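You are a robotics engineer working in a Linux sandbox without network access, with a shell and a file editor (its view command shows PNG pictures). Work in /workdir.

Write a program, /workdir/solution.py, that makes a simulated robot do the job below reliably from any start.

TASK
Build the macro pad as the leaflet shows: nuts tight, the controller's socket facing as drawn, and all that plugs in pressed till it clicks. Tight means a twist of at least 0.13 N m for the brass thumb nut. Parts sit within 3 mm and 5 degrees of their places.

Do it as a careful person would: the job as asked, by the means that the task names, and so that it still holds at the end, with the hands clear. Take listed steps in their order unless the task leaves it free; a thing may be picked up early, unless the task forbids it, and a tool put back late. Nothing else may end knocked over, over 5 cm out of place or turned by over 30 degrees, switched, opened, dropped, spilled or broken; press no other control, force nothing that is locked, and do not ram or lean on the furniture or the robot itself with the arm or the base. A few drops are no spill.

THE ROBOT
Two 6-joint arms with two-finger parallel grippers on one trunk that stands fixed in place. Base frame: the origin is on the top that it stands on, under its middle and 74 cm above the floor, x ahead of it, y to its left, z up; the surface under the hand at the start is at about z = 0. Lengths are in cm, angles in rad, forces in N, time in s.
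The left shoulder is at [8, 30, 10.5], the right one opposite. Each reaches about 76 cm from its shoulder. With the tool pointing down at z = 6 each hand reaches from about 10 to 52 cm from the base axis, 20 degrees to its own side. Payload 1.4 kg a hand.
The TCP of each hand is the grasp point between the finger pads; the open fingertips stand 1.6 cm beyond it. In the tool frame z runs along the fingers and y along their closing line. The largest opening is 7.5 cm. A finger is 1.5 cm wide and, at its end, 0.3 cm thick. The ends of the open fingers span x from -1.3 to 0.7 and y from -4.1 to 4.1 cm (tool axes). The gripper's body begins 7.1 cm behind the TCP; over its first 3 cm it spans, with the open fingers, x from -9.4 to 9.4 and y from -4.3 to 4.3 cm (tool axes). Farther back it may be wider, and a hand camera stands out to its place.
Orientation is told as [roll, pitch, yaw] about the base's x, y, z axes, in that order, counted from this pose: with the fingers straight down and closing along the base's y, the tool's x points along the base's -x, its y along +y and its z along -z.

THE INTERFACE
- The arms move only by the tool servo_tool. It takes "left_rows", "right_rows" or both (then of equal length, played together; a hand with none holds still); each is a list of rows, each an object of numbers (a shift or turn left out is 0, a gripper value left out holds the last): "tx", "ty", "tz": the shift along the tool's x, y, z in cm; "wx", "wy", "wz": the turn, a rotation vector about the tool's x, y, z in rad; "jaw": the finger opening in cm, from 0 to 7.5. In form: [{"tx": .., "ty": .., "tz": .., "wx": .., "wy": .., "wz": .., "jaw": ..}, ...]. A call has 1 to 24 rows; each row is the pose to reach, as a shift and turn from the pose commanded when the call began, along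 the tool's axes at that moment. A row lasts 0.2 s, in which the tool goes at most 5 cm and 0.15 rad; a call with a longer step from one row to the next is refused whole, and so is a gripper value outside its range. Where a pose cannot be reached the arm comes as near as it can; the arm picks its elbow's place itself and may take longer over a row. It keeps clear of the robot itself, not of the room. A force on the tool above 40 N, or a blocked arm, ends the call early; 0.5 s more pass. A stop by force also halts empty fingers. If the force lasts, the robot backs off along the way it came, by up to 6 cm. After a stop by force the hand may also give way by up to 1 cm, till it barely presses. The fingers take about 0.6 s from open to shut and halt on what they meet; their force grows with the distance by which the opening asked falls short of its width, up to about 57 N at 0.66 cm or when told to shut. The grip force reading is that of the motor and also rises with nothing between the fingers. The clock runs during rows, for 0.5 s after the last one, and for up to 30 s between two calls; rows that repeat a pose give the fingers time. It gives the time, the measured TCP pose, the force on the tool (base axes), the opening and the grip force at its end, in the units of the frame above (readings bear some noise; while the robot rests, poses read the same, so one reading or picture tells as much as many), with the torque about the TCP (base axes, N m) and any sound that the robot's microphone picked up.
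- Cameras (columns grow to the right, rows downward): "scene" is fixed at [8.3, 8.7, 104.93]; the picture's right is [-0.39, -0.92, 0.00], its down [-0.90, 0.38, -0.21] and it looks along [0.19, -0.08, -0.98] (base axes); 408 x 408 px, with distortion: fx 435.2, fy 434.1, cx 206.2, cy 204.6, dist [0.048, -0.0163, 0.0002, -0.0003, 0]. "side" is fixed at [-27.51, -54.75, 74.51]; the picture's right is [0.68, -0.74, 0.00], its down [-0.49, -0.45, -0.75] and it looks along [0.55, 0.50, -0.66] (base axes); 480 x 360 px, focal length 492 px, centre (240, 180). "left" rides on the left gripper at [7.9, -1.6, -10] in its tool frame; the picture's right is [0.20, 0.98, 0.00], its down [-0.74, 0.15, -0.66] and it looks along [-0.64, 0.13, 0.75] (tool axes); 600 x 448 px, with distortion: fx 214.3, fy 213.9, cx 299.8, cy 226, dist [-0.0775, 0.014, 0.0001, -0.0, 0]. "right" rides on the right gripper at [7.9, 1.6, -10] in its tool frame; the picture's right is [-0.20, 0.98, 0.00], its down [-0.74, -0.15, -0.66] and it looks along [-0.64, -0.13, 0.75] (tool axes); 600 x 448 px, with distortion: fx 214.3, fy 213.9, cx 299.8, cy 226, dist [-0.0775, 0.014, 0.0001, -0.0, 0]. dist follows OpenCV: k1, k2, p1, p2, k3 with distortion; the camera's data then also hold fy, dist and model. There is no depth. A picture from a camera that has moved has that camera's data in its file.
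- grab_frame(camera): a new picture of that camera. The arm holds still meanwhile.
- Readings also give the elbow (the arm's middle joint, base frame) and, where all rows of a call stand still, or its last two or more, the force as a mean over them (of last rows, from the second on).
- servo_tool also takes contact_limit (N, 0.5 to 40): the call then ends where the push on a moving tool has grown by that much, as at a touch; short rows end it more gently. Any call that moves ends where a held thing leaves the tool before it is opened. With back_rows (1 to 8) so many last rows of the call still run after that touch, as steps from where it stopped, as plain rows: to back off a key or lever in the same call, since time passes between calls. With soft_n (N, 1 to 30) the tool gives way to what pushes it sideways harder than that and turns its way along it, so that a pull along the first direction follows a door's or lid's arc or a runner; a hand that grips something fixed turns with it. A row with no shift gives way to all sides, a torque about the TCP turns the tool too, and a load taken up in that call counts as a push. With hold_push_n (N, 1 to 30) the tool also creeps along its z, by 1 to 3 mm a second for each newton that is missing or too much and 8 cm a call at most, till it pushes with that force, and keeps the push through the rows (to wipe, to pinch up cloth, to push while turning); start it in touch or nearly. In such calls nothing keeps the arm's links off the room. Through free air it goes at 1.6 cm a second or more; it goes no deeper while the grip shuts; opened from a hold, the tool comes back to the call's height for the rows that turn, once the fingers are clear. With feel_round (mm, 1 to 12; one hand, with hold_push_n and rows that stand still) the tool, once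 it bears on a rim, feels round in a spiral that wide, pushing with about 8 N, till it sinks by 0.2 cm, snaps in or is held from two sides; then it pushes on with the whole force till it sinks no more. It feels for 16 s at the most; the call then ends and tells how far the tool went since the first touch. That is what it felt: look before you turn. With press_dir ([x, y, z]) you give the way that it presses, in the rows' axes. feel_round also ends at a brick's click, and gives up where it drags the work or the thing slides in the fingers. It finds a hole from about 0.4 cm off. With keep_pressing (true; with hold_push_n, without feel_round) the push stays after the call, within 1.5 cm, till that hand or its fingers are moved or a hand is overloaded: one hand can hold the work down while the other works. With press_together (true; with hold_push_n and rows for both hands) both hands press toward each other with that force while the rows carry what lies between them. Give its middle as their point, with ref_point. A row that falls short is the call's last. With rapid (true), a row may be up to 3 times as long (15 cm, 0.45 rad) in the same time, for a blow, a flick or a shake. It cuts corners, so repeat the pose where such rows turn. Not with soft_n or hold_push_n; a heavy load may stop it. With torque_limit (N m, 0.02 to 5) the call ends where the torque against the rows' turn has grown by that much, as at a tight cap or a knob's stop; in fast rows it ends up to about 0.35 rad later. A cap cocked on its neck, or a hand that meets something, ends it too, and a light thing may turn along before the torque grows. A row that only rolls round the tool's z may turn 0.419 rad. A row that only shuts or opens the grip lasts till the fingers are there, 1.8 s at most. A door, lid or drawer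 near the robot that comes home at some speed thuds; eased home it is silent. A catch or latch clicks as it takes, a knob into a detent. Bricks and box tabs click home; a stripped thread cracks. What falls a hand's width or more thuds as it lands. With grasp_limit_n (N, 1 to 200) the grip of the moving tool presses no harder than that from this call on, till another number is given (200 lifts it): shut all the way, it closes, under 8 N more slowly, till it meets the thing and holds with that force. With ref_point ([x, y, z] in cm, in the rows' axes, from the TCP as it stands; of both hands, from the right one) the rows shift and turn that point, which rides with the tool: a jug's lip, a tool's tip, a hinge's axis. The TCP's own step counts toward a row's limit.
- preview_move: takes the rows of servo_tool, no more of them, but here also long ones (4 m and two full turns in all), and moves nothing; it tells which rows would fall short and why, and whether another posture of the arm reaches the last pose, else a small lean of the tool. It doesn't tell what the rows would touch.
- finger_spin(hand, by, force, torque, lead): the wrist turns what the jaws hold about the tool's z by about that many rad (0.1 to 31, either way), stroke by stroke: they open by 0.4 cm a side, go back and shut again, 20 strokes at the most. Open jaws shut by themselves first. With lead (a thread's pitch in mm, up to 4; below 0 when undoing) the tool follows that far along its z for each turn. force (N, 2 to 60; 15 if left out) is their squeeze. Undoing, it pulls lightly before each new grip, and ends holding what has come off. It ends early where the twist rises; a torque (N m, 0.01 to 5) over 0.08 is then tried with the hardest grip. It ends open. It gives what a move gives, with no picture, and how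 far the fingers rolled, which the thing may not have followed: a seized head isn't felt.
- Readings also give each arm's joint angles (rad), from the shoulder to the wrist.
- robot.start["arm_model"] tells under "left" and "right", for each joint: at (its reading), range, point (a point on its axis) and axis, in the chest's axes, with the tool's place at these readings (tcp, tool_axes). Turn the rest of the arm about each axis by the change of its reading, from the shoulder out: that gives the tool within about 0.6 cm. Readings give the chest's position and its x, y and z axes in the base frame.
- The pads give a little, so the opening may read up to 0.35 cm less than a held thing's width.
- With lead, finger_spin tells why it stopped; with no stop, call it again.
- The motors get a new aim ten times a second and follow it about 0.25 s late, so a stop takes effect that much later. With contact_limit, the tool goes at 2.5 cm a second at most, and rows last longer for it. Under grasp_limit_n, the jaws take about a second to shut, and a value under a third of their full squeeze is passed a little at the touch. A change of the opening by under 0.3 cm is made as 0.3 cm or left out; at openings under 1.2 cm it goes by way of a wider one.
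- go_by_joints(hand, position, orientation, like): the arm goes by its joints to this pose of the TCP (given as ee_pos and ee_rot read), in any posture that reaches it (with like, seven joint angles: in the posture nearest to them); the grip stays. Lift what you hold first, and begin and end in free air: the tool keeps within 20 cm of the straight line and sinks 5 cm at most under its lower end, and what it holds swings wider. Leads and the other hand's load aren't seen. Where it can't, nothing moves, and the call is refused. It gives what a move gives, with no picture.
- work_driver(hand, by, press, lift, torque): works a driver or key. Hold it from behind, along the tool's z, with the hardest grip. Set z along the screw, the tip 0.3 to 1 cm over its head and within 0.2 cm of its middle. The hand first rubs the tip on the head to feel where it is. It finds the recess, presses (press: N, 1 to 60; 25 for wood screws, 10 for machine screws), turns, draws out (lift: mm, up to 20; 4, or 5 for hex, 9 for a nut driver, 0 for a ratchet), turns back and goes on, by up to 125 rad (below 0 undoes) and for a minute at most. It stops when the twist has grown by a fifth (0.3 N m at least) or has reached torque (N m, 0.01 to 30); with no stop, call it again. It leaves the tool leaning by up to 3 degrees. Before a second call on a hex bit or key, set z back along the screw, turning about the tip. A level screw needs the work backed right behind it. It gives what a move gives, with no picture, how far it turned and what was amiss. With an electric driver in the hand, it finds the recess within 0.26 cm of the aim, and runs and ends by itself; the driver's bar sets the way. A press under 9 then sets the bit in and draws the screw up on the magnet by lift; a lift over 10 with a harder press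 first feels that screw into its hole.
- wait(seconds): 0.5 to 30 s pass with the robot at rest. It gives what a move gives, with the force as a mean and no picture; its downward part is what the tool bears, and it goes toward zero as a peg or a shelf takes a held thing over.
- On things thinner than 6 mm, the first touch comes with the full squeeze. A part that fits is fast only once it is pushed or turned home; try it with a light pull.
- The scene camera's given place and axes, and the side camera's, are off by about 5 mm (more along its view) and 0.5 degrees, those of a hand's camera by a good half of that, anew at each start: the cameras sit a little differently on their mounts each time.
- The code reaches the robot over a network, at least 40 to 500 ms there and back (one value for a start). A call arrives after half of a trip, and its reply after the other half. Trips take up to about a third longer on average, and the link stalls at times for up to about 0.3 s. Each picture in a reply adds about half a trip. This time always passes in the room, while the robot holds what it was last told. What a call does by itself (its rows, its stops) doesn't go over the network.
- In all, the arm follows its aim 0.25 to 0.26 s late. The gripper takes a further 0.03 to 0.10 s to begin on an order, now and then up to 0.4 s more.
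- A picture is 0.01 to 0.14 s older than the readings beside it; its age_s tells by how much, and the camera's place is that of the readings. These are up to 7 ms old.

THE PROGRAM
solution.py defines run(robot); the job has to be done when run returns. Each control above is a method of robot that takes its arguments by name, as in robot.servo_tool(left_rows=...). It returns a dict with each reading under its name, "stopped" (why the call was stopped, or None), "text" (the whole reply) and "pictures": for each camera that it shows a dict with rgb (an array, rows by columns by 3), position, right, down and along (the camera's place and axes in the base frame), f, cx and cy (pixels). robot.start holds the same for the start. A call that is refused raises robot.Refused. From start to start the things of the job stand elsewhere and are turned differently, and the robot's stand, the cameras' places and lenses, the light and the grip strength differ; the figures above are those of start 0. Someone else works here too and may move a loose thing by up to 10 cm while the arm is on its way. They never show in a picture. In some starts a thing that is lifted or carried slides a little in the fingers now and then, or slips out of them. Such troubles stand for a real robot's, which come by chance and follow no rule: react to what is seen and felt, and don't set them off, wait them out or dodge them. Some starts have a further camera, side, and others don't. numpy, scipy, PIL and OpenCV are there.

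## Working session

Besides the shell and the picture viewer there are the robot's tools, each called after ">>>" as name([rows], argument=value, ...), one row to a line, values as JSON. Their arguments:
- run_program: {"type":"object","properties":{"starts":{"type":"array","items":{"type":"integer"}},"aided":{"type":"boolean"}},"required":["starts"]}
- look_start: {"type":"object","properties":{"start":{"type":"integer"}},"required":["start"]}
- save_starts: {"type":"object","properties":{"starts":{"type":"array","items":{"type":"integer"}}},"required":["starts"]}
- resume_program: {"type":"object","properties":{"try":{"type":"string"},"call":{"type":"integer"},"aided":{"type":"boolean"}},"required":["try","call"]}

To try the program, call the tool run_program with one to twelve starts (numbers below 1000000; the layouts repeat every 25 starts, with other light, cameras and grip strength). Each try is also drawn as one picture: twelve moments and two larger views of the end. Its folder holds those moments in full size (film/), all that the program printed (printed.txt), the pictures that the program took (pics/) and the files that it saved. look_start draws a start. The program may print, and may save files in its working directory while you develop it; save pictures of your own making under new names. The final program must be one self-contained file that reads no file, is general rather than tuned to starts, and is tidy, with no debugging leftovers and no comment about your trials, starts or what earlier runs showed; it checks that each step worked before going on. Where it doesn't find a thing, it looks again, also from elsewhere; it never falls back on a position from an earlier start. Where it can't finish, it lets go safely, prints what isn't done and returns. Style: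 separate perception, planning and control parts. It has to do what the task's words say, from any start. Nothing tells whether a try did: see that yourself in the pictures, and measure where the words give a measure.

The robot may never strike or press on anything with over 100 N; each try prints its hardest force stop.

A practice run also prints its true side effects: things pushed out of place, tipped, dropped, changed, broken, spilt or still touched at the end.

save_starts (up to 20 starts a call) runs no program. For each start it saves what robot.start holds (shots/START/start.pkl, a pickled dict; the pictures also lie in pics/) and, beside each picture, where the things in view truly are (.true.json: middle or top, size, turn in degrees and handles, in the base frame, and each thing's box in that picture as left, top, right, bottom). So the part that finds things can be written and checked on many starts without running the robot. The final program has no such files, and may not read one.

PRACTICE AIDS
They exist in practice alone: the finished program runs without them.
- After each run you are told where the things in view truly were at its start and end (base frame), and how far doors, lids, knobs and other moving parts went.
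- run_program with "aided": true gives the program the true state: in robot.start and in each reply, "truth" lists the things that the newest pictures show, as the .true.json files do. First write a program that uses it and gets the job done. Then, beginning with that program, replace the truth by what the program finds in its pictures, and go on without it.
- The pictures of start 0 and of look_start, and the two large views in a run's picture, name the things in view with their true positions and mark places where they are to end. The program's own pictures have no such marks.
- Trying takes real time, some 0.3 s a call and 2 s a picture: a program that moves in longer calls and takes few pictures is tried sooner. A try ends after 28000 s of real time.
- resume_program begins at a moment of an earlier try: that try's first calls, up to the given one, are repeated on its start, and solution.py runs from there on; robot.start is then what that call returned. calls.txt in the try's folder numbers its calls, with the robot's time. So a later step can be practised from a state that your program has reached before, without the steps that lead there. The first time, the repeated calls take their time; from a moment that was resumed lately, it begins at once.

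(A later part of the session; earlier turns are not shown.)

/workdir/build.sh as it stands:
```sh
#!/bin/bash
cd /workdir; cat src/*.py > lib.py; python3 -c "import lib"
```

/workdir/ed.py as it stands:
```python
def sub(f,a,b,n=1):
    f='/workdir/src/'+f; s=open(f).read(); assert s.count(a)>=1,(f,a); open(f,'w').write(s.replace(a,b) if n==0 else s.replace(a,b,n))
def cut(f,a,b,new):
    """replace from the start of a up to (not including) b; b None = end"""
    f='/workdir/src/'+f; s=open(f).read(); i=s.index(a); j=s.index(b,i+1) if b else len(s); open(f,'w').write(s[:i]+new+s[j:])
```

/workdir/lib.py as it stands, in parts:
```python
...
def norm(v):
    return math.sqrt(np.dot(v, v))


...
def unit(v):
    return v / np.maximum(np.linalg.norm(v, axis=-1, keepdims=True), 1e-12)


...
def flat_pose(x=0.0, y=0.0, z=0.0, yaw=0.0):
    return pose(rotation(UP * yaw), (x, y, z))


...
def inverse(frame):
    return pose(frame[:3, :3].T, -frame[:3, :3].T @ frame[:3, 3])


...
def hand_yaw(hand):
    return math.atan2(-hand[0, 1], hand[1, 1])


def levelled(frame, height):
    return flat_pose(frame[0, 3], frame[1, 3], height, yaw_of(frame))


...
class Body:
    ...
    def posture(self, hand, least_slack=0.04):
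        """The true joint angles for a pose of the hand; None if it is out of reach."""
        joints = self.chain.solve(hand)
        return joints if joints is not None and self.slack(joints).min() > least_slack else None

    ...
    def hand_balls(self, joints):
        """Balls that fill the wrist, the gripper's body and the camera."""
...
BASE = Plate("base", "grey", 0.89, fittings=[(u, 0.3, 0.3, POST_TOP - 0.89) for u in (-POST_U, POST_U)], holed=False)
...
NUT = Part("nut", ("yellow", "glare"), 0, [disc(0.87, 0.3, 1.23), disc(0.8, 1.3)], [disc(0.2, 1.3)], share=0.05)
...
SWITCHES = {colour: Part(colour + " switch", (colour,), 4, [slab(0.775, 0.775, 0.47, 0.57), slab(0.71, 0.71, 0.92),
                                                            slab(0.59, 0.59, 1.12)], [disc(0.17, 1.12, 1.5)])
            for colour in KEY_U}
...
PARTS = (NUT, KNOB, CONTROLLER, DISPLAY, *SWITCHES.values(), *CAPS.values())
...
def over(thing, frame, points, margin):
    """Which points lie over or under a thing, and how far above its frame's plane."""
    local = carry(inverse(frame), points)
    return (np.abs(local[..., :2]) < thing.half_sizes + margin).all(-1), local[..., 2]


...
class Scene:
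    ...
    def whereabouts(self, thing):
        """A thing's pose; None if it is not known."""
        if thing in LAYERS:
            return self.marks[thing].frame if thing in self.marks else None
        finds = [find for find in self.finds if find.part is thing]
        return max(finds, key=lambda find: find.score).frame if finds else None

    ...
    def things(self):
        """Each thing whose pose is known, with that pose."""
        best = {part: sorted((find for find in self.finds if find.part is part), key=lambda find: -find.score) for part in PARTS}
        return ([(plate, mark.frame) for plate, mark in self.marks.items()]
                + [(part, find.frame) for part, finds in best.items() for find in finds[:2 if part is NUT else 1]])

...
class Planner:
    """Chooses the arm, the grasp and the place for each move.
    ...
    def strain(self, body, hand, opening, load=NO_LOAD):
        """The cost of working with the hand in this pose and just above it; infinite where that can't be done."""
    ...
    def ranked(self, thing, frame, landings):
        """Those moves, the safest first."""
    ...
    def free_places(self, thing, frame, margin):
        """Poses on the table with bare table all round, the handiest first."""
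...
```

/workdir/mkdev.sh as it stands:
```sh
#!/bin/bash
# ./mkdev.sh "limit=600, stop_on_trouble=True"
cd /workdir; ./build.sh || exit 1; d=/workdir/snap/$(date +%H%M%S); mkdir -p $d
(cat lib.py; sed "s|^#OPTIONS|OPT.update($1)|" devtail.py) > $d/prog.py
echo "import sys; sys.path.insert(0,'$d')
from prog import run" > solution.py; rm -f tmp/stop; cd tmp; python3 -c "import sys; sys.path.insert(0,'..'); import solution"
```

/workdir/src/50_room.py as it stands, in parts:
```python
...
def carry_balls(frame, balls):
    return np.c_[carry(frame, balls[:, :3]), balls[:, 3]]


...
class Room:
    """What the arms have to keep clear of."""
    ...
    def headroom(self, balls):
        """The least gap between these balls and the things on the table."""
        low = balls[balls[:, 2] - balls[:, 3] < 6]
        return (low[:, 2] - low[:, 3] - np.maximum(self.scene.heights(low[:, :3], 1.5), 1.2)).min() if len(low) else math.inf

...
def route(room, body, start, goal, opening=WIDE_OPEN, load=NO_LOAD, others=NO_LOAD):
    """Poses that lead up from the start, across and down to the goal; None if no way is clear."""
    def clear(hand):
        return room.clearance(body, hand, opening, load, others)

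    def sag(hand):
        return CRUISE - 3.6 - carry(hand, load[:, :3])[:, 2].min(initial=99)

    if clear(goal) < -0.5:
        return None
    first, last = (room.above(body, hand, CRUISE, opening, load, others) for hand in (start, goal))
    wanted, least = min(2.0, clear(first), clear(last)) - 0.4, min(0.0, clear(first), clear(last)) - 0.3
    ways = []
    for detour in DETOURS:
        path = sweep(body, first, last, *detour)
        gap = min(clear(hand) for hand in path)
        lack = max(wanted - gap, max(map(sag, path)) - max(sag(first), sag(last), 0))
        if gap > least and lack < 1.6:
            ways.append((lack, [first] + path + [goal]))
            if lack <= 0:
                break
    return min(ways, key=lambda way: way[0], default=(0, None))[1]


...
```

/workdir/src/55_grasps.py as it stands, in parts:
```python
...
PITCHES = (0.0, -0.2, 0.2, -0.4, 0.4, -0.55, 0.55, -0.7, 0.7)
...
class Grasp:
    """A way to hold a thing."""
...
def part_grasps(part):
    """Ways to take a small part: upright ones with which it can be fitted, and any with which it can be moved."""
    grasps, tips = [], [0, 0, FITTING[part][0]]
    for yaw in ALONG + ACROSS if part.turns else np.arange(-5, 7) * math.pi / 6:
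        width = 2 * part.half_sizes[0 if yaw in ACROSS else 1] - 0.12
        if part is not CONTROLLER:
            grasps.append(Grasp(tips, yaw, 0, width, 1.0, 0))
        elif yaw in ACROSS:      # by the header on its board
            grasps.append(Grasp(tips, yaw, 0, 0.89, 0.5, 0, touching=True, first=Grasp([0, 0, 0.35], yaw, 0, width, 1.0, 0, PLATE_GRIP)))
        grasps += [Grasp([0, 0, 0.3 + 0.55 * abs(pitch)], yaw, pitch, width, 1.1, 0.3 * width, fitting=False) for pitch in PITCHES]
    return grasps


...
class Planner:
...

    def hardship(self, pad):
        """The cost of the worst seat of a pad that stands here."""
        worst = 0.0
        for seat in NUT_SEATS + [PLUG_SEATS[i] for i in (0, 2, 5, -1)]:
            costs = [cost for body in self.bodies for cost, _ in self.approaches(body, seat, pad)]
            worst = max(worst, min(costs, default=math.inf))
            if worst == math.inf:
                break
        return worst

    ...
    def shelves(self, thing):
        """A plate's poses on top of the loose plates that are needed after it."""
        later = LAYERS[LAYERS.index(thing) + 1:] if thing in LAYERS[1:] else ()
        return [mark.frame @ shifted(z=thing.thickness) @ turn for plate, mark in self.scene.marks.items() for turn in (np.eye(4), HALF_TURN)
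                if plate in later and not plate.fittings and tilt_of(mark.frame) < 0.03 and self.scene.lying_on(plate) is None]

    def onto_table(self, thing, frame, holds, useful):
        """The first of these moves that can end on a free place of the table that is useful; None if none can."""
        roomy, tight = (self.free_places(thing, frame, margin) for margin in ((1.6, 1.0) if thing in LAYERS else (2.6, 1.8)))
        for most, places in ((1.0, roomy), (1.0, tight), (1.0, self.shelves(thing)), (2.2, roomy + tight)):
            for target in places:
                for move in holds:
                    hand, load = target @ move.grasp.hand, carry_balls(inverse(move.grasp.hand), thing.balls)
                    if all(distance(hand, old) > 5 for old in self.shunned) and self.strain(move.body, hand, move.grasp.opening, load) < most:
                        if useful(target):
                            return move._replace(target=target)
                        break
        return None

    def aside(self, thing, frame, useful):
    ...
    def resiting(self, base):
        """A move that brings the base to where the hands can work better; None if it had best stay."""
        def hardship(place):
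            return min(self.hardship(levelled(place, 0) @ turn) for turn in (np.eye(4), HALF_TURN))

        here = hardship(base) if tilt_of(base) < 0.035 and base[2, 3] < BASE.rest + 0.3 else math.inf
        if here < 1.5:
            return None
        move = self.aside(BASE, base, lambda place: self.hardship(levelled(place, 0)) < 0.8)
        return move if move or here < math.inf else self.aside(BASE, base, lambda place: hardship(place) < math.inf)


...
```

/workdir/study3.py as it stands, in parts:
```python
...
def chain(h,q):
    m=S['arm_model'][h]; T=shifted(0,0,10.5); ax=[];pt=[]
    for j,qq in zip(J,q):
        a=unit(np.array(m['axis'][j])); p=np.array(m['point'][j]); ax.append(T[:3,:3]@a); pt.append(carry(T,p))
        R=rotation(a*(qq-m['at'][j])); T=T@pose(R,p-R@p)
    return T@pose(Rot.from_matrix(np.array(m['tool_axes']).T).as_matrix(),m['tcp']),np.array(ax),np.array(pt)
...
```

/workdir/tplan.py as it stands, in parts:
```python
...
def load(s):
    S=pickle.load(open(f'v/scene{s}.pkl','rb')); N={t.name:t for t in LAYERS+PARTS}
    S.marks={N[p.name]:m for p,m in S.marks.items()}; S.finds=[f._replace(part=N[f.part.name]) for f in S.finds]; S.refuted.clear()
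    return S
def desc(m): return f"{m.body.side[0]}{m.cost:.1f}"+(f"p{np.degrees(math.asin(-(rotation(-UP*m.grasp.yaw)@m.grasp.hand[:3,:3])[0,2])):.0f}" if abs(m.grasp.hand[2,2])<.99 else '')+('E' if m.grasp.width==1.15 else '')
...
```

```bash
cd /workdir; python3 - <<'E'
from ed import *
sub('src/50_room.py','''        lack = max(wanted - gap, max(map(sag, path)) - max(sag(first), sag(last), 0))
        if gap > least and lack < 1.6:
            ways.append((lack, [first] + path + [goal]))
            if lack <= 0:
                break
''','''        droop = max(map(sag, path)) - max(sag(first), sag(last), 0)
        if gap > least and droop < 1.6:
            ways.append((max(wanted - gap, droop), [first] + path + [goal]))
            if ways[-1][0] <= 0:
                break
''')
E
./build.sh; cat > t4.py <<'E'
from tplan import *
S=load(9); R=Room(S); P=Planner(R,S.atlas.bodies)
t=SWITCHES['red']; f=S.whereabouts(t); print(f[:3,3], [b.chain.foot for b in P.bodies])
moves=P.ranked(t,f,lambda b,g:[(0.,None)])
for m in moves: print(desc(m), np.degrees(m.grasp.yaw), np.degrees(hand_yaw(f@m.grasp.hand)))
pl=P.free_places(t,f,2.6); print(len(pl))
m=moves[0]
import collections
c=[]
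for target in pl[:3000:20]:
    hand, ld = target @ m.grasp.hand, carry_balls(inverse(m.grasp.hand), t.balls)
    j=m.body.posture(hand,0)
    c.append((P.strain(m.body,hand,m.grasp.opening,ld), target[:2,3], None if j is None else R.headroom(m.body.hand_balls(j))))
print(sorted(c,key=lambda x:x[0])[:10])
E
python3 t4.py
```

```text
[ 11.6 -25.5   0. ] [array([  6., -30.]), array([ 6., 30.])]
r4.3p40 0.0 16.539157860413816
1212
[(np.float64(1.5895603434286683), array([ 30., -40.]), np.float64(0.44029310438088776)), (np.float64(1.5895849678951102), array([ 18., -50.]), np.float64(0.4402766880699265)), (np.float64(1.589693770180638), array([ 32., -42.]), np.float64(0.44020415321290796)), (np.float64(1.590195630143373), array([  8., -46.]), np.float64(0.4398695799044179)), (np.float64(1.5907257110500805), array([ 16., -46.]), np.float64(0.43951619263327957)), (np.float64(1.5913926325922483), array([ 14., -50.]), np.float64(0.4390715782718344)), (np.float64(1.5918270771118288), array([ 24., -32.]), np.float64(0.43878194859211406)), (np.float64(1.591893410730636), array([ 10., -16.]), np.float64(0.43873772617957596)), (np.float64(1.592029947669595), array([ 22., -32.]), np.float64(0.4386467015536033)), (np.float64(1.5998721726512315), array([ 10., -12.]), np.float64(0.43341855156584574))]Traceback (most recent call last):
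  File "<stdin>", line 2, in <module>
  File "/workdir/ed.py", line 2, in sub
    f='/workdir/src/'+f; s=open(f).read(); assert s.count(a)>=1,(f,a); open(f,'w').write(s.replace(a,b) if n==0 else s.replace(a,b,n))
                           ~~~~^^^
FileNotFoundError: [Errno 2] No such file or directory: '/workdir/src/src/50_room.py'
```

```bash
cd /workdir; python3 - <<'E'
from ed import *
sub('50_room.py','''        lack = max(wanted - gap, max(map(sag, path)) - max(sag(first), sag(last), 0))
        if gap > least and lack < 1.6:
            ways.append((lack, [first] + path + [goal]))
            if lack <= 0:
                break
''','''        droop = max(map(sag, path)) - max(sag(first), sag(last), 0)
        if gap > least and droop < 1.6:
            ways.append((max(wanted - gap, droop), [first] + path + [goal]))
            if ways[-1][0] <= 0:
                break
''')
E
./build.sh; (timeout 500 python3 tplan.py 9 & timeout 500 python3 tplan.py 10 13; wait)
```

```text
10 base[24, -29] h=0.3,0.3 (2s) cors:r0.2 [-2,-8] cirb:r0.2 [-2,-8] spa:r0.2 [2,5] swip:r0.0 [0,5] topf:r0.6 [0,-6] nut:r0.4 nut:r1.1 con:unseen dis:r0.0 reds:r0.0 yels:r0.0 gres:r0.0 blus:NONE[ 14.7 -29.3] redk:r0.0 yelk:r0.0 grek:r0.0 bluk:r0.1 kno:r0.0 4s/1
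9 base[23, -17] h=0.3,0.3 (2s) clear-circ:r0.8E>[11,-44] cors:r3.0 [2,8] cirb:r0.8E [5,-8] spa:r0.0 [2,8] swip:r0.0 [0,5] topf:r0.8p-11 [0,5] nut:r0.1 nut:r0.1 con:r0.3 dis:l0.5 reds:NONE[ 11.6 -25.5] yels:r0.5 gres:r0.3 blus:r1.6 redk:r0.3 yelk:r0.3 grek:r0.3 bluk:r0.2 kno:r2.0 5s/0
13 base[9, -15] h=inf,inf site:r0.1>[16,-21] (10s) clear-circ:r0.5>[11,-44] cors:r0.9 [0,6] cirb:r0.8E [3,8] spa:r0.7 [0,6] swip:r0.7 [0,5] topf:l1.6p-23 [0,5] nut[50,15]:l1.1p-11>[32,9] nut:r0.1 nut:r0.1 con[8,1]:l2.2p23>[16,7] con:r0.3 dis:r0.0 reds:r0.0 yels:r0.0 gres:r0.0 blus:r1.2 redk[38,6]:l1.0>[32,7] redk:r0.5 yelk:r0.0 grek:r0.0 bluk:unseen kno:r0.3 14s/1
```

```bash
cd /workdir; cat > t4.py <<'E'
from tplan import *
S=load(9); R=Room(S); P=Planner(R,S.atlas.bodies); S.marks={}; S.finds=[]
t=SWITCHES['red']
for r in (5,6,7,8,9,10,11,12,13,14,16):
  o=[]
  for bearing in (-1.0,0,.7):
    for yaw in (0,.4,.78):
        f=flat_pose(6+r*math.cos(bearing),-30+r*math.sin(bearing),0,bearing+yaw)
        m=sorted(P.moves(t,f,lambda b,g:[(0.,None)]),key=lambda m:m.cost)
        o.append(desc(m[0]) if m else '-')
  print(r,*[f'{x:10}' for x in o])
E
python3 t4.py; grep -n "def over" -A12 src/*.py; python3 - <<'E'
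import json,glob,math
for s in range(25):
    T={}
    for f in glob.glob(f'/workdir/shots/{s}/**/*.true.json',recursive=True):
        d=json.load(open(f)); d=d if isinstance(d,list) else d.get('things',d)
        for t in d: T[t['name']]=t
    print(s,[(n,round(r,1)) for n,t in T.items() for r in [min(math.hypot(t['centre'][0]-6,t['centre'][1]-y) for y in (-30,30))] if r<13])
E
```

```text
5 -          -          -          -          -          -          -          -          -         
6 -          -          -          -          -          -          -          -          -         
7 -          -          r3.2p23    -          -          r3.2p23    l4.2p-40   l4.0p-40   r3.2p23   
8 -          r4.0p32    r2.9p11    r4.3p40    r3.1p32    r2.0p23    l2.8p-40   l2.6p-40   r2.0p23   
9 r4.0p32    r2.9p23    r1.5p11    r3.9p32    r2.1p32    r1.5p11    l2.5p-40   r2.1p32    r1.5p11   
10 r3.1p32    r2.0p11    r1.0p11    r2.9p32    r1.6p23    r1.0p11    l2.3p-32   r1.6p23    r1.0p11   
11 r2.1p32    r1.3p11    r0.0       r2.1p32    r1.0p11    r0.0       l2.1p-32   r1.0p11    r0.0      
12 r1.4       r0.2       r0.0       r1.4       r0.2       r0.0       r1.4       r0.2       r0.0      
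13 r0.0       r0.0       r0.0       r0.0       r0.0       r0.0       r0.0       r0.0       r0.0      
14 r0.0       r0.0       r0.0       r0.0       r0.0       r0.0       r0.0       r0.0       r0.0      
16 r0.0       r0.0       r0.0       r0.0       r0.0       r0.0       r0.0       r0.0       r0.0      
src/32_plates.py:156:def over(thing, frame, points, margin):
src/32_plates.py-157-    """Which points lie over or under a thing, and how far above its frame's plane."""
src/32_plates.py-158-    local = carry(inverse(frame), points)
src/32_plates.py-159-    return (np.abs(local[..., :2]) < thing.half_sizes + margin).all(-1), local[..., 2]
src/32_plates.py-160-
src/32_plates.py-161-
src/32_plates.py-162-def plate_matches(views, plate, allowed, height, covers):
src/32_plates.py-163-    """Poses at about this height at which the views show a plate, perhaps partly under others; each with a score."""
src/32_plates.py-164-    def hidden(points):
src/32_plates.py-165-        return np.any([over(other, frame, points, 0.3)[0] for other, frame in covers] + [np.zeros(points.shape[:-1], bool)], 0)
src/32_plates.py-166-
src/32_plates.py-167-    grid = Grid(0.4, (-8, 60), (-92, 40))
src/32_plates.py-168-    rgb, worth = mosaic(views, grid, height)
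0 []
1 []
2 []
3 [('green circuit board', 10.6)]
4 [('red keycap', 10.6)]
5 [('red key switch', 12.6)]
6 []
7 [('yellow key switch', 10.8)]
8 []
9 [('red key switch', 7.4), ('blue key switch', 10.0)]
10 [('blue key switch', 8.7)]
11 []
12 []
13 []
14 []
15 []
16 [('brass thumb nut', 7.7)]
17 []
18 [('blue key switch', 12.4)]
19 []
20 [('yellow keycap', 11.6)]
21 [('red key switch', 10.8), ('yellow key switch', 10.0)]
22 []
23 []
24 []
```

```bash
cd /workdir; python3 - <<'E'
from ed import *
sub('55_grasps.py','''        grasps += [Grasp([0, 0, 0.3 + 0.55 * abs(pitch)], yaw, pitch, width, 1.1, 0.3 * width, fitting=False) for pitch in PITCHES]
''','''        sides = [(yaw, width, 0.3 * width)] + [(yaw + math.pi / 4, 1.38 * width, 2.0)] * (part.turns == 4)      # or by two corners
        grasps += [Grasp([0, 0, 0.3 + 0.55 * abs(pitch)], turn, pitch, span, 1.1, cost, fitting=False)
                   for turn, span, cost in sides for pitch in PITCHES]
''')
sub('55_grasps.py','''        worst = 0.0
        for seat in NUT''','''        worst = 2.0 * self.crowds(pad)
        for seat in NUT''')
sub('55_grasps.py','''    def hardship(self, pad):''','''    def crowds(self, pad):
        """Whether a pad that stands here is where a hand has to lean out to take a part from beside its arm's foot."""
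        offsets = [(frame, frame[:2, 3] - body.chain.foot) for thing, frame in self.scene.things() if thing in PARTS for body in self.bodies]
        return any(over(BASE, pad, frame[:3, 3] + np.r_[9 * unit(away), 0], 7.5)[0] for frame, away in offsets if norm(away) < 9.8)

    def hardship(self, pad):''')
E
./build.sh; (timeout 500 python3 tplan.py 9 & timeout 500 python3 tplan.py 10 7; wait)
```

```text
10 base[24, -29] h=2.0,2.0 site:r0.2>[15,-8] (2s) cors:r0.2 [2,8] cirb:r0.2 [2,8] spa:r0.2 [2,8] swip:l0.0 [0,5] topf:r0.6 [0,6] nut:r0.4 nut:r1.8 con:unseen dis:r0.3 reds:r0.3 yels:r0.3 gres:r0.3 blus[14,-29]:r3.2p23>[28,-23] blus:r0.3 redk:r0.3 yelk:r0.3 grek:r0.3 bluk:r0.4 kno:r0.3 5s/0
7 base[28, -27] h=0.3,0.3 (2s) clear-circ:r0.8E>[10,-52] cors:r0.3 [-2,-8] cirb:r0.8 [-2,-8] spa:r5.2 [2,8] swip:r0.0 [0,5] topf:r0.2 [0,-6] nut:r0.1 nut:r0.4 con:r0.3 dis[44,-60]:r2.1p-23>[28,-51] dis:r0.0 reds:r0.1 yels[14,-36]:r1.9p23>[22,-41] yels:r0.0 gres:r0.1 blus:r0.2 redk:r0.1 yelk:r2.2 grek:r0.1 bluk:r0.0 kno:r0.0 5s/1
9 base[23, -17] h=2.0,2.0 (123s) clear-circ:r0.8E>[11,-44] cors:r3.0 [2,8] cirb:r0.8E [5,-8] spa:r0.0 [2,8] swip:r0.0 [0,5] topf:r0.8p-11 [0,5] nut:r0.1 nut:r0.1 con:r0.3 dis:l0.5 reds[11,-25]:l5.3p-40>[16,-14] reds:r0.3 yels:r0.5 gres:r0.3 blus:r1.6 redk:r0.3 yelk:r0.3 grek:r0.3 bluk:r0.2 kno:r2.0 127s/0
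```

```bash
cd /workdir; python3 - <<'E'
from ed import *
sub('55_grasps.py','''        for most, places in ((1.0, roomy), (1.0, tight), (1.0, self.shelves(thing)), (2.2, roomy + tight)):
            for target in places:
                for move in holds:
''','''        useless = np.full((1, 4, 4), math.inf)
        for most, places in ((1.0, roomy), (1.0, tight), (1.0, self.shelves(thing)), (2.2, roomy + tight)):
            for target in places:
                if (np.abs(useless - target) < [0.2, 0.2, 0.2, 1.5]).all((1, 2)).any():
                    continue
                for move in holds:
''')
sub('55_grasps.py','''                            return move._replace(target=target)
                        break
''','''                            return move._replace(target=target)
                        useless = np.vstack([useless, [target]])
                        break
''')
sub('55_grasps.py','''lambda place: self.hardship(levelled(place, 0)) < 0.8)''','''lambda place: not self.crowds(place) and self.hardship(levelled(place, 0)) < 0.8)''')
E
./build.sh; (timeout 500 python3 tplan.py 9 & timeout 500 python3 tplan.py 13; wait); ./mkdev.sh "limit=4200, skip=(8,9,10,11), go_on=True"
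```

```text
9 base[23, -17] h=2.0,2.0 (2s) clear-circ:r0.8E>[11,-44] cors:r3.0 [2,8] cirb:r0.8E [5,-8] spa:r0.0 [2,8] swip:r0.0 [0,5] topf:r0.8p-11 [0,5] nut:r0.1 nut:r0.1 con:r0.3 dis:l0.5 reds[11,-25]:l5.3p-40>[16,-14] reds:r0.3 yels:r0.5 gres:r0.3 blus:r1.6 redk:r0.3 yelk:r0.3 grek:r0.3 bluk:r0.2 kno:r2.0 6s/0
13 base[9, -15] h=inf,inf site:r0.1>[16,-21] (4s) clear-circ:r0.5>[11,-44] cors:r0.9 [0,6] cirb:r0.8E [3,8] spa:r0.7 [0,6] swip:r0.7 [0,5] topf:l1.6p-23 [0,5] nut[50,15]:l1.1p-11>[32,9] nut:r0.1 nut:r0.1 con[8,1]:l2.2p23>[16,7] con:r0.3 dis:r0.0 reds:r0.0 yels:r0.0 gres:r0.0 blus:r1.2 redk[38,6]:l1.0>[32,7] redk:r0.5 yelk:r0.0 grek:r0.0 bluk:unseen kno:r0.3 9s/0
```

>>> run_program(starts=[1,4,8,12,19,20], aided=true)

```text
start 1: the program ran to its end; ended at 1228 s after 664 calls; force stops 0; side effects: none; picture: runs/035_start1/film.png
truly, at the start (base frame, cm): macro pad base middle [24.2, -38.0, 1.6], turned -90.0 degrees; cork sheet middle [39.6, -38.0, 1.3], turned -90.0 degrees; green circuit board middle [9.4, -57.4, 1.7], turned -27.0 degrees; white spacer middle [39.1, -61.6, 1.3], turned -88.0 degrees; macro pad switch plate middle [22.8, -13.6, 1.4], turned -89.0 degrees; orange top frame middle [39.6, -14.5, 1.4], turned -90.0 degrees; brass thumb nut middle [30.1, -34.1, 0.7], turned -126.0 degrees; brass thumb nut middle [31.0, -17.6, 0.7], turned 25.0 degrees; blue controller board middle [5.6, -52.1, 0.6], turned 99.0 degrees; small display middle [30.5, -63.3, 0.5], turned -53.0 degrees; red key switch middle [28.7, -21.8, 0.8], turned -55.0 degrees; yellow key switch middle [33.4, -42.1, 0.8], turned 131.0 degrees; green key switch middle [17.6, -40.5, 0.8], turned -159.0 degrees; blue key switch middle [24.0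, -61.4, 0.8], turned 139.0 degrees; red keycap middle [15.6, -10.4, 0.6], turned -38.0 degrees; yellow keycap middle [31.6, -28.7, 0.6], turned 50.0 degrees
truly, at the end (base frame, cm): macro pad base middle [24.2, -38.0, 1.6], turned -90.0 degrees; cork sheet middle [24.2, -38.1, 1.0], turned -90.0 degrees; green circuit board middle [24.2, -38.1, 2.1], turned 90.0 degrees; white spacer middle [24.2, -38.1, 1.3], turned -90.0 degrees; macro pad switch plate middle [24.2, -38.1, 1.6], turned 90.0 degrees; orange top frame middle [24.2, -38.1, 1.9], turned -90.0 degrees; brass thumb nut middle [30.1, -34.1, 0.7], turned -126.0 degrees; brass thumb nut middle [31.0, -17.6, 0.7], turned 25.0 degrees; blue controller board middle [24.1, -43.9, 1.8], turned 90.0 degrees; small display middle [24.2, -43.9, 2.6], turned 90.0 degrees; red key switch middle [24.1, -41.3, 2.0], turned -1.0 degrees; yellow key switch middle [24.2, -39.4, 2.0], turned -179.0 degrees; green key switch middle [24.2, -37.5, 2.0], turned -90.0 degrees; blue key switch middle [24.2, -35.6, 2.0], turned 180.0 degrees; red keycap middle [24.1, -41.3, 3.0], turned 91.0 degrees; yellow keycap middle [24.2, -39.4, 3.0], turned 90.0 degrees
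gave up plug in the green keycap
done

start 4: the program ran to its end; ended at 1639 s after 1132 calls; force stops 0; side effects: none; picture: runs/035_start4/film.png
truly, at the start (base frame, cm): macro pad base middle [24.2, -38.0, 1.6], turned -90.0 degrees; cork sheet middle [38.3, -38.7, 1.3], turned -87.0 degrees; green circuit board middle [26.6, -66.8, 2.3], turned -19.0 degrees; white spacer middle [39.6, -61.5, 1.3], turned -90.0 degrees; macro pad switch plate middle [23.9, -14.7, 1.4], turned -87.0 degrees; orange top frame middle [37.2, -15.1, 1.4], turned -80.0 degrees; brass thumb nut middle [31.6, -41.9, 0.7], turned -157.0 degrees; brass thumb nut middle [44.9, -15.4, 0.7], turned -163.0 degrees; blue controller board middle [33.2, -54.4, 0.6], turned -173.0 degrees; small display middle [45.6, -55.7, 0.5], turned 35.0 degrees; red key switch middle [17.0, -40.1, 0.8], turned -153.0 degrees; yellow key switch middle [12.0, -56.3, 0.8], turned 144.0 degrees; green key switch middle [13.6, -48.8, 0.8], turned -49.0 degrees; blue key switch middle [31.0, -30.1, 0.8], turned 64.0 degrees; red keycap middle [10.5, -20.4, 0.6], turned 30.0 degrees; green keycap middle [15.9, -5.5, 0.6], turned -137.0 degrees
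truly, at the end (base frame, cm): 
gave up plug in the display
gave up plug in the knob
done

start 8: the program ran to its end; ended at 1159 s after 775 calls; force stops 0; side effects: none; picture: runs/035_start8/film.png
truly, at the start (base frame, cm): macro pad base middle [24.2, -9.4, 1.6], turned -99.0 degrees; cork sheet middle [41.1, -7.2, 1.3], turned -84.0 degrees; green circuit board middle [20.2, -32.2, 2.2], turned -78.0 degrees; white spacer middle [39.6, -31.5, 1.3], turned -90.0 degrees; macro pad switch plate middle [24.2, 15.5, 1.4], turned -90.0 degrees; orange top frame middle [38.3, 16.2, 1.4], turned -91.0 degrees; brass thumb nut middle [33.7, -41.5, 0.7], turned 163.0 degrees; brass thumb nut middle [30.8, 19.5, 0.7], turned -93.0 degrees; blue controller board middle [10.5, -8.2, 0.6], turned 92.0 degrees; small display middle [11.0, -0.6, 0.5], turned -5.0 degrees; red key switch middle [16.6, -1.2, 0.8], turned 126.0 degrees; yellow key switch middle [45.1, -39.8, 0.8], turned -51.0 degrees; green key switch middle [29.6, 13.3, 0.8], turned -110.0 degrees; blue key switch middle [50.4, -28.4, 0.8], turned -100.0 degrees; red keycap middle [15.5, 12.2, 0.6], turned 24.0 degrees; yellow keycap middle [46.1, 16.1, 0.6], turned -94.0 degrees
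truly, at the end (base frame, cm): macro pad base middle [24.2, -9.4, 1.6], turned -99.0 degrees; cork sheet middle [24.2, -9.4, 1.0], turned -99.0 degrees; green circuit board middle [24.2, -9.4, 2.1], turned -99.0 degrees; white spacer middle [24.3, -9.5, 1.3], turned -99.0 degrees; macro pad switch plate middle [24.3, -9.4, 1.6], turned -99.0 degrees; orange top frame middle [24.3, -9.4, 1.9], turned -99.0 degrees; brass thumb nut middle [33.7, -41.5, 0.7], turned 163.0 degrees; brass thumb nut middle [30.8, 19.5, 0.7], turned -93.0 degrees; blue controller board middle [25.2, -3.7, 1.8], turned -99.0 degrees; small display middle [25.1, -3.7, 2.6], turned -100.0 degrees; red key switch middle [24.8, -6.2, 2.0], turned -9.0 degrees; green key switch middle [24.2, -10.0, 2.0], turned -9.0 degrees; blue key switch middle [23.9, -11.8, 2.0], turned 81.0 degrees; red keycap middle [24.8, -6.2, 3.0], turned -100.0 degrees; yellow keycap middle [24.5, -8.1, 3.0], turned 80.0 degrees; green keycap middle [24.2, -10.0, 3.0], turned -100.0 degrees
done

start 12: the program ran to its end; ended at 1182 s after 803 calls; force stops 0; side effects: none; picture: runs/035_start12/film.png
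truly, at the start (base frame, cm): macro pad base middle [23.3, -21.1, 1.6], turned -94.0 degrees; cork sheet middle [37.9, -17.9, 1.3], turned -94.0 degrees; green circuit board middle [20.6, -40.8, 1.1], turned -15.0 degrees; white spacer middle [39.6, -41.5, 1.3], turned -90.0 degrees; macro pad switch plate middle [25.9, 5.5, 1.4], turned -93.0 degrees; orange top frame middle [39.0, 4.8, 1.4], turned -94.0 degrees; brass thumb nut middle [33.3, -52.8, 0.7], turned -49.0 degrees; brass thumb nut middle [53.6, 3.1, 0.7], turned -166.0 degrees; blue controller board middle [31.1, -14.9, 0.6], turned -28.0 degrees; small display middle [10.3, 2.8, 0.5], turned -77.0 degrees; red key switch middle [6.6, -16.7, 0.8], turned 135.0 degrees; green key switch middle [46.6, -0.2, 0.8], turned -54.0 degrees; blue key switch middle [29.2, -50.3, 0.8], turned 29.0 degrees; red keycap middle [31.2, -23.3, 0.6], turned 169.0 degrees; yellow keycap middle [49.8, 4.0, 0.6], turned -80.0 degrees; green keycap middle [12.0, -7.8, 0.6], turned 2.0 degrees
truly, at the end (base frame, cm): macro pad base middle [23.3, -21.1, 1.6], turned -94.0 degrees; cork sheet middle [23.3, -21.2, 1.0], turned -94.0 degrees; green circuit board middle [23.4, -21.2, 2.1], turned -94.0 degrees; white spacer middle [23.4, -21.1, 1.3], turned 86.0 degrees; macro pad switch plate middle [23.4, -21.1, 1.6], turned -94.0 degrees; orange top frame middle [23.4, -21.1, 1.9], turned -95.0 degrees; brass thumb nut middle [33.3, -52.8, 0.7], turned -49.0 degrees; brass thumb nut middle [53.6, 3.1, 0.7], turned -166.0 degrees; blue controller board middle [23.9, -15.4, 1.8], turned -95.0 degrees; small display middle [23.8, -15.4, 2.6], turned -92.0 degrees; red key switch middle [23.6, -17.8, 2.0], turned 176.0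 degrees; yellow key switch middle [23.5, -19.7, 2.0], turned 175.0 degrees; green key switch middle [23.3, -21.6, 2.0], turned 176.0 degrees; blue key switch middle [23.2, -23.5, 2.0], turned -94.0 degrees; red keycap middle [23.6, -17.8, 3.0], turned -96.0 degrees; yellow keycap middle [23.5, -19.7, 3.0], turned 175.0 degrees
done

start 19: the program ran to its end; ended at 1011 s after 761 calls; force stops 0; side effects: none; picture: runs/035_start19/film.png
truly, at the start (base frame, cm): macro pad base middle [24.2, -18.0, 1.6], turned -90.0 degrees; cork sheet middle [39.6, -18.0, 1.3], turned -90.0 degrees; green circuit board middle [19.5, -41.9, 1.9], turned 61.0 degrees; white spacer middle [42.2, -41.1, 0.8], turned -91.0 degrees; macro pad switch plate middle [25.3, 5.1, 1.4], turned -86.0 degrees; orange top frame middle [39.6, 5.5, 1.4], turned -90.0 degrees; brass thumb nut middle [31.3, -38.7, 0.7], turned 38.0 degrees; brass thumb nut middle [34.1, -15.5, 0.7], turned 23.0 degrees; blue controller board middle [12.8, -18.2, 0.6], turned 4.0 degrees; small display middle [32.4, -20.3, 0.5], turned 2.0 degrees; red key switch middle [18.7, -14.8, 0.8], turned -71.0 degrees; yellow key switch middle [30.9, -25.2, 0.8], turned 94.0 degrees; green key switch middle [12.5, -7.7, 0.8], turned -149.0 degrees; blue key switch middle [36.0, -30.7, 0.8], turned -146.0 degrees; red keycap middle [33.9, -6.9, 0.6], turned -62.0 degrees; yellow keycap middle [44.7, 11.5, 0.6], turned 159.0 degrees
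truly, at the end (base frame, cm): macro pad base middle [24.2, -18.0, 1.6], turned -90.0 degrees; cork sheet middle [24.2, -18.0, 1.0], turned -90.0 degrees; green circuit board middle [24.2, -18.0, 2.1], turned -90.0 degrees; white spacer middle [24.2, -18.0, 1.3], turned -90.0 degrees; macro pad switch plate middle [24.2, -18.0, 1.6], turned -90.0 degrees; orange top frame middle [24.2, -18.0, 1.9], turned -90.0 degrees; brass thumb nut middle [31.3, -38.7, 0.7], turned 38.0 degrees; brass thumb nut middle [34.1, -15.5, 0.7], turned 23.0 degrees; blue controller board middle [24.3, -12.2, 1.8], turned -90.0 degrees; small display middle [24.2, -12.2, 2.6], turned -88.0 degrees; red key switch middle [24.2, -14.8, 2.0], turned -1.0 degrees; green key switch middle [24.2, -18.6, 2.0], turned -91.0 degrees; red keycap middle [24.2, -14.8, 3.0], turned 1.0 degrees; yellow keycap middle [24.2, -16.7, 3.0], turned 89.0 degrees; green keycap middle [24.2, -18.6, 3.0], turned 91.0 degrees; blue keycap middle [24.2, -20.5, 3.0], turned 89.0 degrees
done

start 20: the program ran to its end; ended at 118 s after 55 calls; force stops 0; side effects: none; picture: runs/035_start20/film.png
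truly, at the start (base frame, cm): macro pad base middle [24.1, -41.6, 1.6], turned -94.0 degrees; cork sheet middle [39.0, -43.3, 1.3], turned -91.0 degrees; green circuit board middle [24.9, -74.1, 1.8], turned -176.0 degrees; white spacer middle [39.6, -66.5, 1.3], turned -90.0 degrees; macro pad switch plate middle [23.4, -19.6, 1.4], turned -83.0 degrees; orange top frame middle [43.1, -18.9, 0.8], turned -90.0 degrees; brass thumb nut middle [12.2, -56.3, 0.7], turned 109.0 degrees; brass thumb nut middle [32.1, -22.0, 0.7], turned 145.0 degrees; blue controller board middle [31.4, -45.7, 0.6], turned -81.0 degrees; small display middle [15.8, -45.6, 0.5], turned -35.0 degrees; red key switch middle [30.9, -33.4, 0.8], turned -162.0 degrees; yellow key switch middle [29.1, -57.6, 0.8], turned 49.0 degrees; green key switch middle [44.9, -43.0, 0.8], turned 65.0 degrees; blue key switch middle [16.0, -53.5, 0.8], turned -5.0 degrees; red keycap middle [6.5, -45.2, 0.6], turned -94.0 degrees; yellow keycap middle [15.7, -23.7, 0.6], turned 57.0 degrees
truly, at the end (base frame, cm): macro pad base middle [24.1, -41.6, 1.6], turned -94.0 degrees; cork sheet middle [24.1, -41.7, 1.0], turned 86.0 degrees; green circuit board middle [24.9, -74.1, 1.8], turned -176.0 degrees; white spacer middle [39.6, -66.5, 1.3], turned -90.0 degrees; macro pad switch plate middle [23.4, -19.6, 1.4], turned -83.0 degrees; orange top frame middle [43.1, -18.9, 0.8], turned -90.0 degrees; brass thumb nut middle [12.2, -56.3, 0.7], turned 109.0 degrees; brass thumb nut middle [32.1, -22.0, 0.7], turned 145.0 degrees; blue controller board middle [31.4, -45.7, 0.6], turned -81.0 degrees; small display middle [15.8, -45.6, 0.5], turned -35.0 degrees; red key switch middle [30.9, -33.4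, 0.8], turned -162.0 degrees; yellow key switch middle [29.1, -57.6, 0.8], turned 49.0 degrees; green key switch middle [44.9, -43.0, 0.8], turned 65.0 degrees; blue key switch middle [16.0, -53.5, 0.8], turned -5.0 degrees; red keycap middle [6.5, -45.2, 0.6], turned -94.0 degrees; yellow keycap middle [15.7, -23.7, 0.6], turned 57.0 degrees
gave up lay the circuit board
```

```bash
cd /workdir; for d in runs/03[5-9]*; do echo $d; grep -E "TROUBLE|EXCEPTION|GAVE|DONE|ENOUGH|end real|leant" $d/log.txt | cut -c1-170; done
```

```text
runs/035_start1
 325.4 c166 TROUBLE the arm did not get there ['<module>', 'attempt', 'take_stock', 'tour', 'follow']
 651.3 c334 TROUBLE the green switch has slipped ['insert', 'touch_rim', 'travel', 'follow', 'play']
 672.9 c348 TROUBLE the green switch has slipped ['insert', 'touch_rim', 'travel', 'follow', 'play']
 802.3 c417 TROUBLE the green switch does not go into its seat ['_run_code', '<module>', 'attempt', 'plug', 'insert']
 969.6 c520 TROUBLE the fingers have missed the green keycap ['insert', 'fetch', 'put_aside', 'take', 'close_on']
1005.6 c535 TROUBLE the arm did not get there ['fetch', 'uncover', 'locate', 'tour', 'follow']
1008.5 c536 TROUBLE the arm did not get there ['fetch', 'put_aside', 'take', 'travel', 'follow']
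1011.8 c537 TROUBLE the arm did not get there ['fetch', 'put_aside', 'take', 'travel', 'follow']
1015.9 c540 TROUBLE the arm did not get there ['insert', 'fetch', 'put_aside', 'take', 'follow']
1015.9 c540 GAVE UP
1030.7 c550 TROUBLE something beside the blue keycap is in the fingers' way ['plug', 'insert', 'fetch', 'take', 'close_on']
1041.0 c557 TROUBLE the arm did not get there ['insert', 'fetch', 'take', 'close_on', 'follow']
1054.5 c567 TROUBLE something beside the blue keycap is in the fingers' way ['insert', 'fetch', 'put_aside', 'take', 'close_on']
1160.5 c629 TROUBLE the arm did not get there ['fetch', 'put_aside', 'put_down', 'travel', 'follow']
1222.3 c663 DONE
1227.5 c664 end real 2392 s
runs/035_start12
 592.0 c378 TROUBLE the display does not go into its seat ['_run_code', '<module>', 'attempt', 'plug', 'insert']
 852.7 c555 TROUBLE the yellow switch does not go into its seat ['_run_code', '<module>', 'attempt', 'plug', 'insert']
1179.3 c802 DONE
1182.3 c803 end real 2606 s
runs/035_start19
 413.3 c298 TROUBLE the display does not go into its seat ['_run_code', '<module>', 'attempt', 'plug', 'insert']
 819.6 c608 TROUBLE the pad is not where it was ['attempt', 'plug', 'insert', 'touch_rim', 'see_pad']
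 848.0 c632 TROUBLE the pad is not where it was ['attempt', 'plug', 'insert', 'touch_rim', 'see_pad']
 887.0 c663 TROUBLE the pad is not where it was ['attempt', 'plug', 'insert', 'touch_rim', 'see_pad']
 916.5 c688 TROUBLE the pad is not where it was ['attempt', 'plug', 'insert', 'touch_rim', 'see_pad']
1007.5 c760 DONE
1010.6 c761 end real 1987 s
runs/035_start20
 113.6 c54 TROUBLE there is no way to move the circuit board ['attempt', 'lay', 'lower', 'fetch', 'put_aside']
 113.6 c54 TROUBLE there is no way to move the circuit board ['attempt', 'lay', 'lower', 'fetch', 'put_aside']
 113.6 c54 TROUBLE there is no way to move the circuit board ['attempt', 'lay', 'lower', 'fetch', 'put_aside']
 113.6 c54 TROUBLE there is no way to move the circuit board ['attempt', 'lay', 'lower', 'fetch', 'put_aside']
 113.6 c54 TROUBLE there is no way to move the circuit board ['attempt', 'lay', 'lower', 'fetch', 'put_aside']
 113.6 c54 GAVE UP
 117.6 c55 end real 167 s
runs/035_start4
 367.3 c252 TROUBLE the fingers have missed the display ['plug', 'insert', 'fetch', 'take', 'close_on']
 489.4 c331 TROUBLE the display does not go into its seat ['_run_code', '<module>', 'attempt', 'plug', 'insert']
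 607.0 c410 TROUBLE the display does not go into its seat ['_run_code', '<module>', 'attempt', 'plug', 'insert']
 734.0 c494 TROUBLE the display does not go into its seat ['_run_code', '<module>', 'attempt', 'plug', 'insert']
 852.0 c573 TROUBLE the display does not go into its seat ['_run_code', '<module>', 'attempt', 'plug', 'insert']
 852.0 c573 GAVE UP
1063.2 c713 TROUBLE the yellow switch does not go into its seat ['_run_code', '<module>', 'attempt', 'plug', 'insert']
1187.0 c794 TROUBLE the yellow switch does not go into its seat ['_run_code', '<module>', 'attempt', 'plug', 'insert']
1379.4 c925 TROUBLE the blue switch does not go into its seat ['_run_code', '<module>', 'attempt', 'plug', 'insert']
1604.2 c1093 TROUBLE the arm did not get there ['fetch', 'put_aside', 'take', 'close_on', 'follow']
1612.1 c1102 TROUBLE the hand does not get to the knob ['insert', 'fetch', 'put_aside', 'take', 'close_on']
1619.8 c1111 TROUBLE the hand does not get to the knob ['insert', 'fetch', 'put_aside', 'take', 'close_on']
1627.4 c1120 TROUBLE the hand does not get to the knob ['insert', 'fetch', 'put_aside', 'take', 'close_on']
1634.9 c1129 TROUBLE the hand does not get to the knob ['insert', 'fetch', 'put_aside', 'take', 'close_on']
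1634.9 c1129 GAVE UP
1634.9 c1129 DONE
1639.2 c1132 end real 3956 s
runs/035_start8
 353.1 c217 TROUBLE the top frame does not go over the posts ['_run_code', '<module>', 'attempt', 'lay', 'lower']
 734.7 c461 TROUBLE the red switch does not go into its seat ['_run_code', '<module>', 'attempt', 'plug', 'insert']
1155.7 c774 DONE
1159.3 c775 end real 2794 s
```

```bash
cd /workdir; cat lg.sh; for s in 1 8 12 19 4; do echo "#### $s"; grep -E "=====|  seek|  home" runs/035_start$s/log.txt | awk '/=====/{printf "\n%s %s %s %s: ", $4,$(NF-5),$(NF-3),$1; next} /seek/{printf "%s%s ", substr($4,1,1),$5; next} /home/{printf "[H%s] ", substr($4,1,1)}' | tail -n +10; echo; done
```

```text
#!/bin/bash
# lg.sh run from_call to_call [width] [exclude regex]
awk -v a=$2 -v b=$3 '{c=substr($2,2)+0; if (c>=a && c<=b) print}' runs/$1/log.txt | grep -vE "${5:-zzzz}" | sed -e 's/np.float64//g; s/  */ /g; s/\[ /[/g; s/ \]/]/g; s/true-bel/tb/; s/the commanded pose is now the measured one//; s/.\(_run_module_as_main\|_run_code\|<module>\|attempt\).,//g' | cut -c1-${4:-200}
#### 1
8 nut 494 414.9: 
9 nut 494 414.9: 
10 nut 494 414.9: 
11 nut 494 414.9: 
12 controller 494 414.9: T1 [HT] 
13 display 578 466.1: F14 T2 [HT] 
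14 switch 813 555.4: T4 [HT] 
15 switch 918 594.4: T5 [HT] 
16 switch 1042 637.0: T2 [HF] F14 F14 T1 [HT] 
17 switch 1638 841.9: T3 [HT] 
18 keycap 1753 885.6: T1 [HT] 
19 keycap 1850 927.1: T1 [HT] 
20 keycap 1910 957.1: 
21 keycap 1957 1015.9: F14 T1 [HT] 
22 knob 2255 1138.0: T2 [HT] 
#### 8
8 nut 1090 462.2: 
9 nut 1090 462.2: 
10 nut 1090 462.2: 
11 nut 1090 462.2: 
12 controller 1090 462.2: T12 [HT] 
13 display 1235 525.3: F14 F14 T4 [HT] 
14 switch 1552 627.0: T7 [HF] F14 T7 [HF] F14 T5 [HT] 
15 switch 2077 814.0: T5 [HT] 
16 switch 2196 856.8: T1 [HT] 
17 switch 2275 916.9: T3 [HT] 
18 keycap 2349 953.9: T3 [HT] 
19 keycap 2438 992.8: T1 [HT] 
20 keycap 2514 1027.5: T1 [HT] 
21 keycap 2589 1060.9: T1 [HT] 
22 knob 2710 1123.7: T2 [HT] 
#### 12
8 nut 736 374.8: 
9 nut 736 374.8: 
10 nut 736 374.8: 
11 nut 736 374.8: 
12 controller 736 374.8: T1 [HT] 
13 display 904 491.2: F14 F14 T3 [HF] T1 [HT] 
14 switch 1276 623.9: F14 F14 T3 [HT] 
15 switch 1617 725.0: T8 [HF] F14 F14 T2 [HT] 
16 switch 2021 891.8: T7 [HT] 
17 switch 2155 969.2: T1 [HT] 
18 keycap 2234 998.4: T1 [HT] 
19 keycap 2283 1027.7: T1 [HT] 
20 keycap 2374 1093.5: T1 [HT] 
21 keycap 2438 1118.5: T1 [HT] 
22 knob 2512 1149.7: T2 [HT] 
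#### 19
8 nut 409 295.4: 
9 nut 409 295.4: 
10 nut 409 295.4: 
11 nut 409 295.4: 
12 controller 409 295.4: T1 [HT] 
13 display 499 355.4: T1 [HF] T2 [HF] T2 [HF] F14 T6 [HT] 
14 switch 879 493.6: T5 [HT] 
15 switch 950 526.9: T6 [HT] 
16 switch 1079 560.5: F14 F14 T4 [HT] 
17 switch 1342 660.8: T2 [HT] 
18 keycap 1412 687.3: T1 [HT] 
19 keycap 1476 715.0: T1 [HT] 
20 keycap 1604 777.0: T1 [HT] 
21 keycap 1670 803.9: T1 [HT] 
22 knob 1907 958.6: T2 [HT] 
#### 4
8 nut 423 311.1: 
9 nut 423 311.1: 
10 nut 423 311.1: 
11 nut 423 311.1: 
12 controller 423 311.1: T1 [HT] 
13 display 500 354.2: F14 F14 F14 F14 F14 F14 F14 F14 F14 F14 F14 F14 
14 switch 1749 852.0: F14 F14 T1 [HT] 
15 switch 1978 952.8: F14 F14 F14 F14 F14 F14 T4 [HT] 
16 switch 2725 1223.5: T6 [HT] 
17 switch 2809 1262.5: F14 F14 F14 T2 [HT] 
18 keycap 3289 1418.5: T1 [HT] 
19 keycap 3356 1445.2: F14 T1 [HT] 
20 keycap 3592 1511.2: T1 [HT] 
21 keycap 3657 1537.8: F14 T1 [HT] 
22 knob 3896 1599.8: 
```

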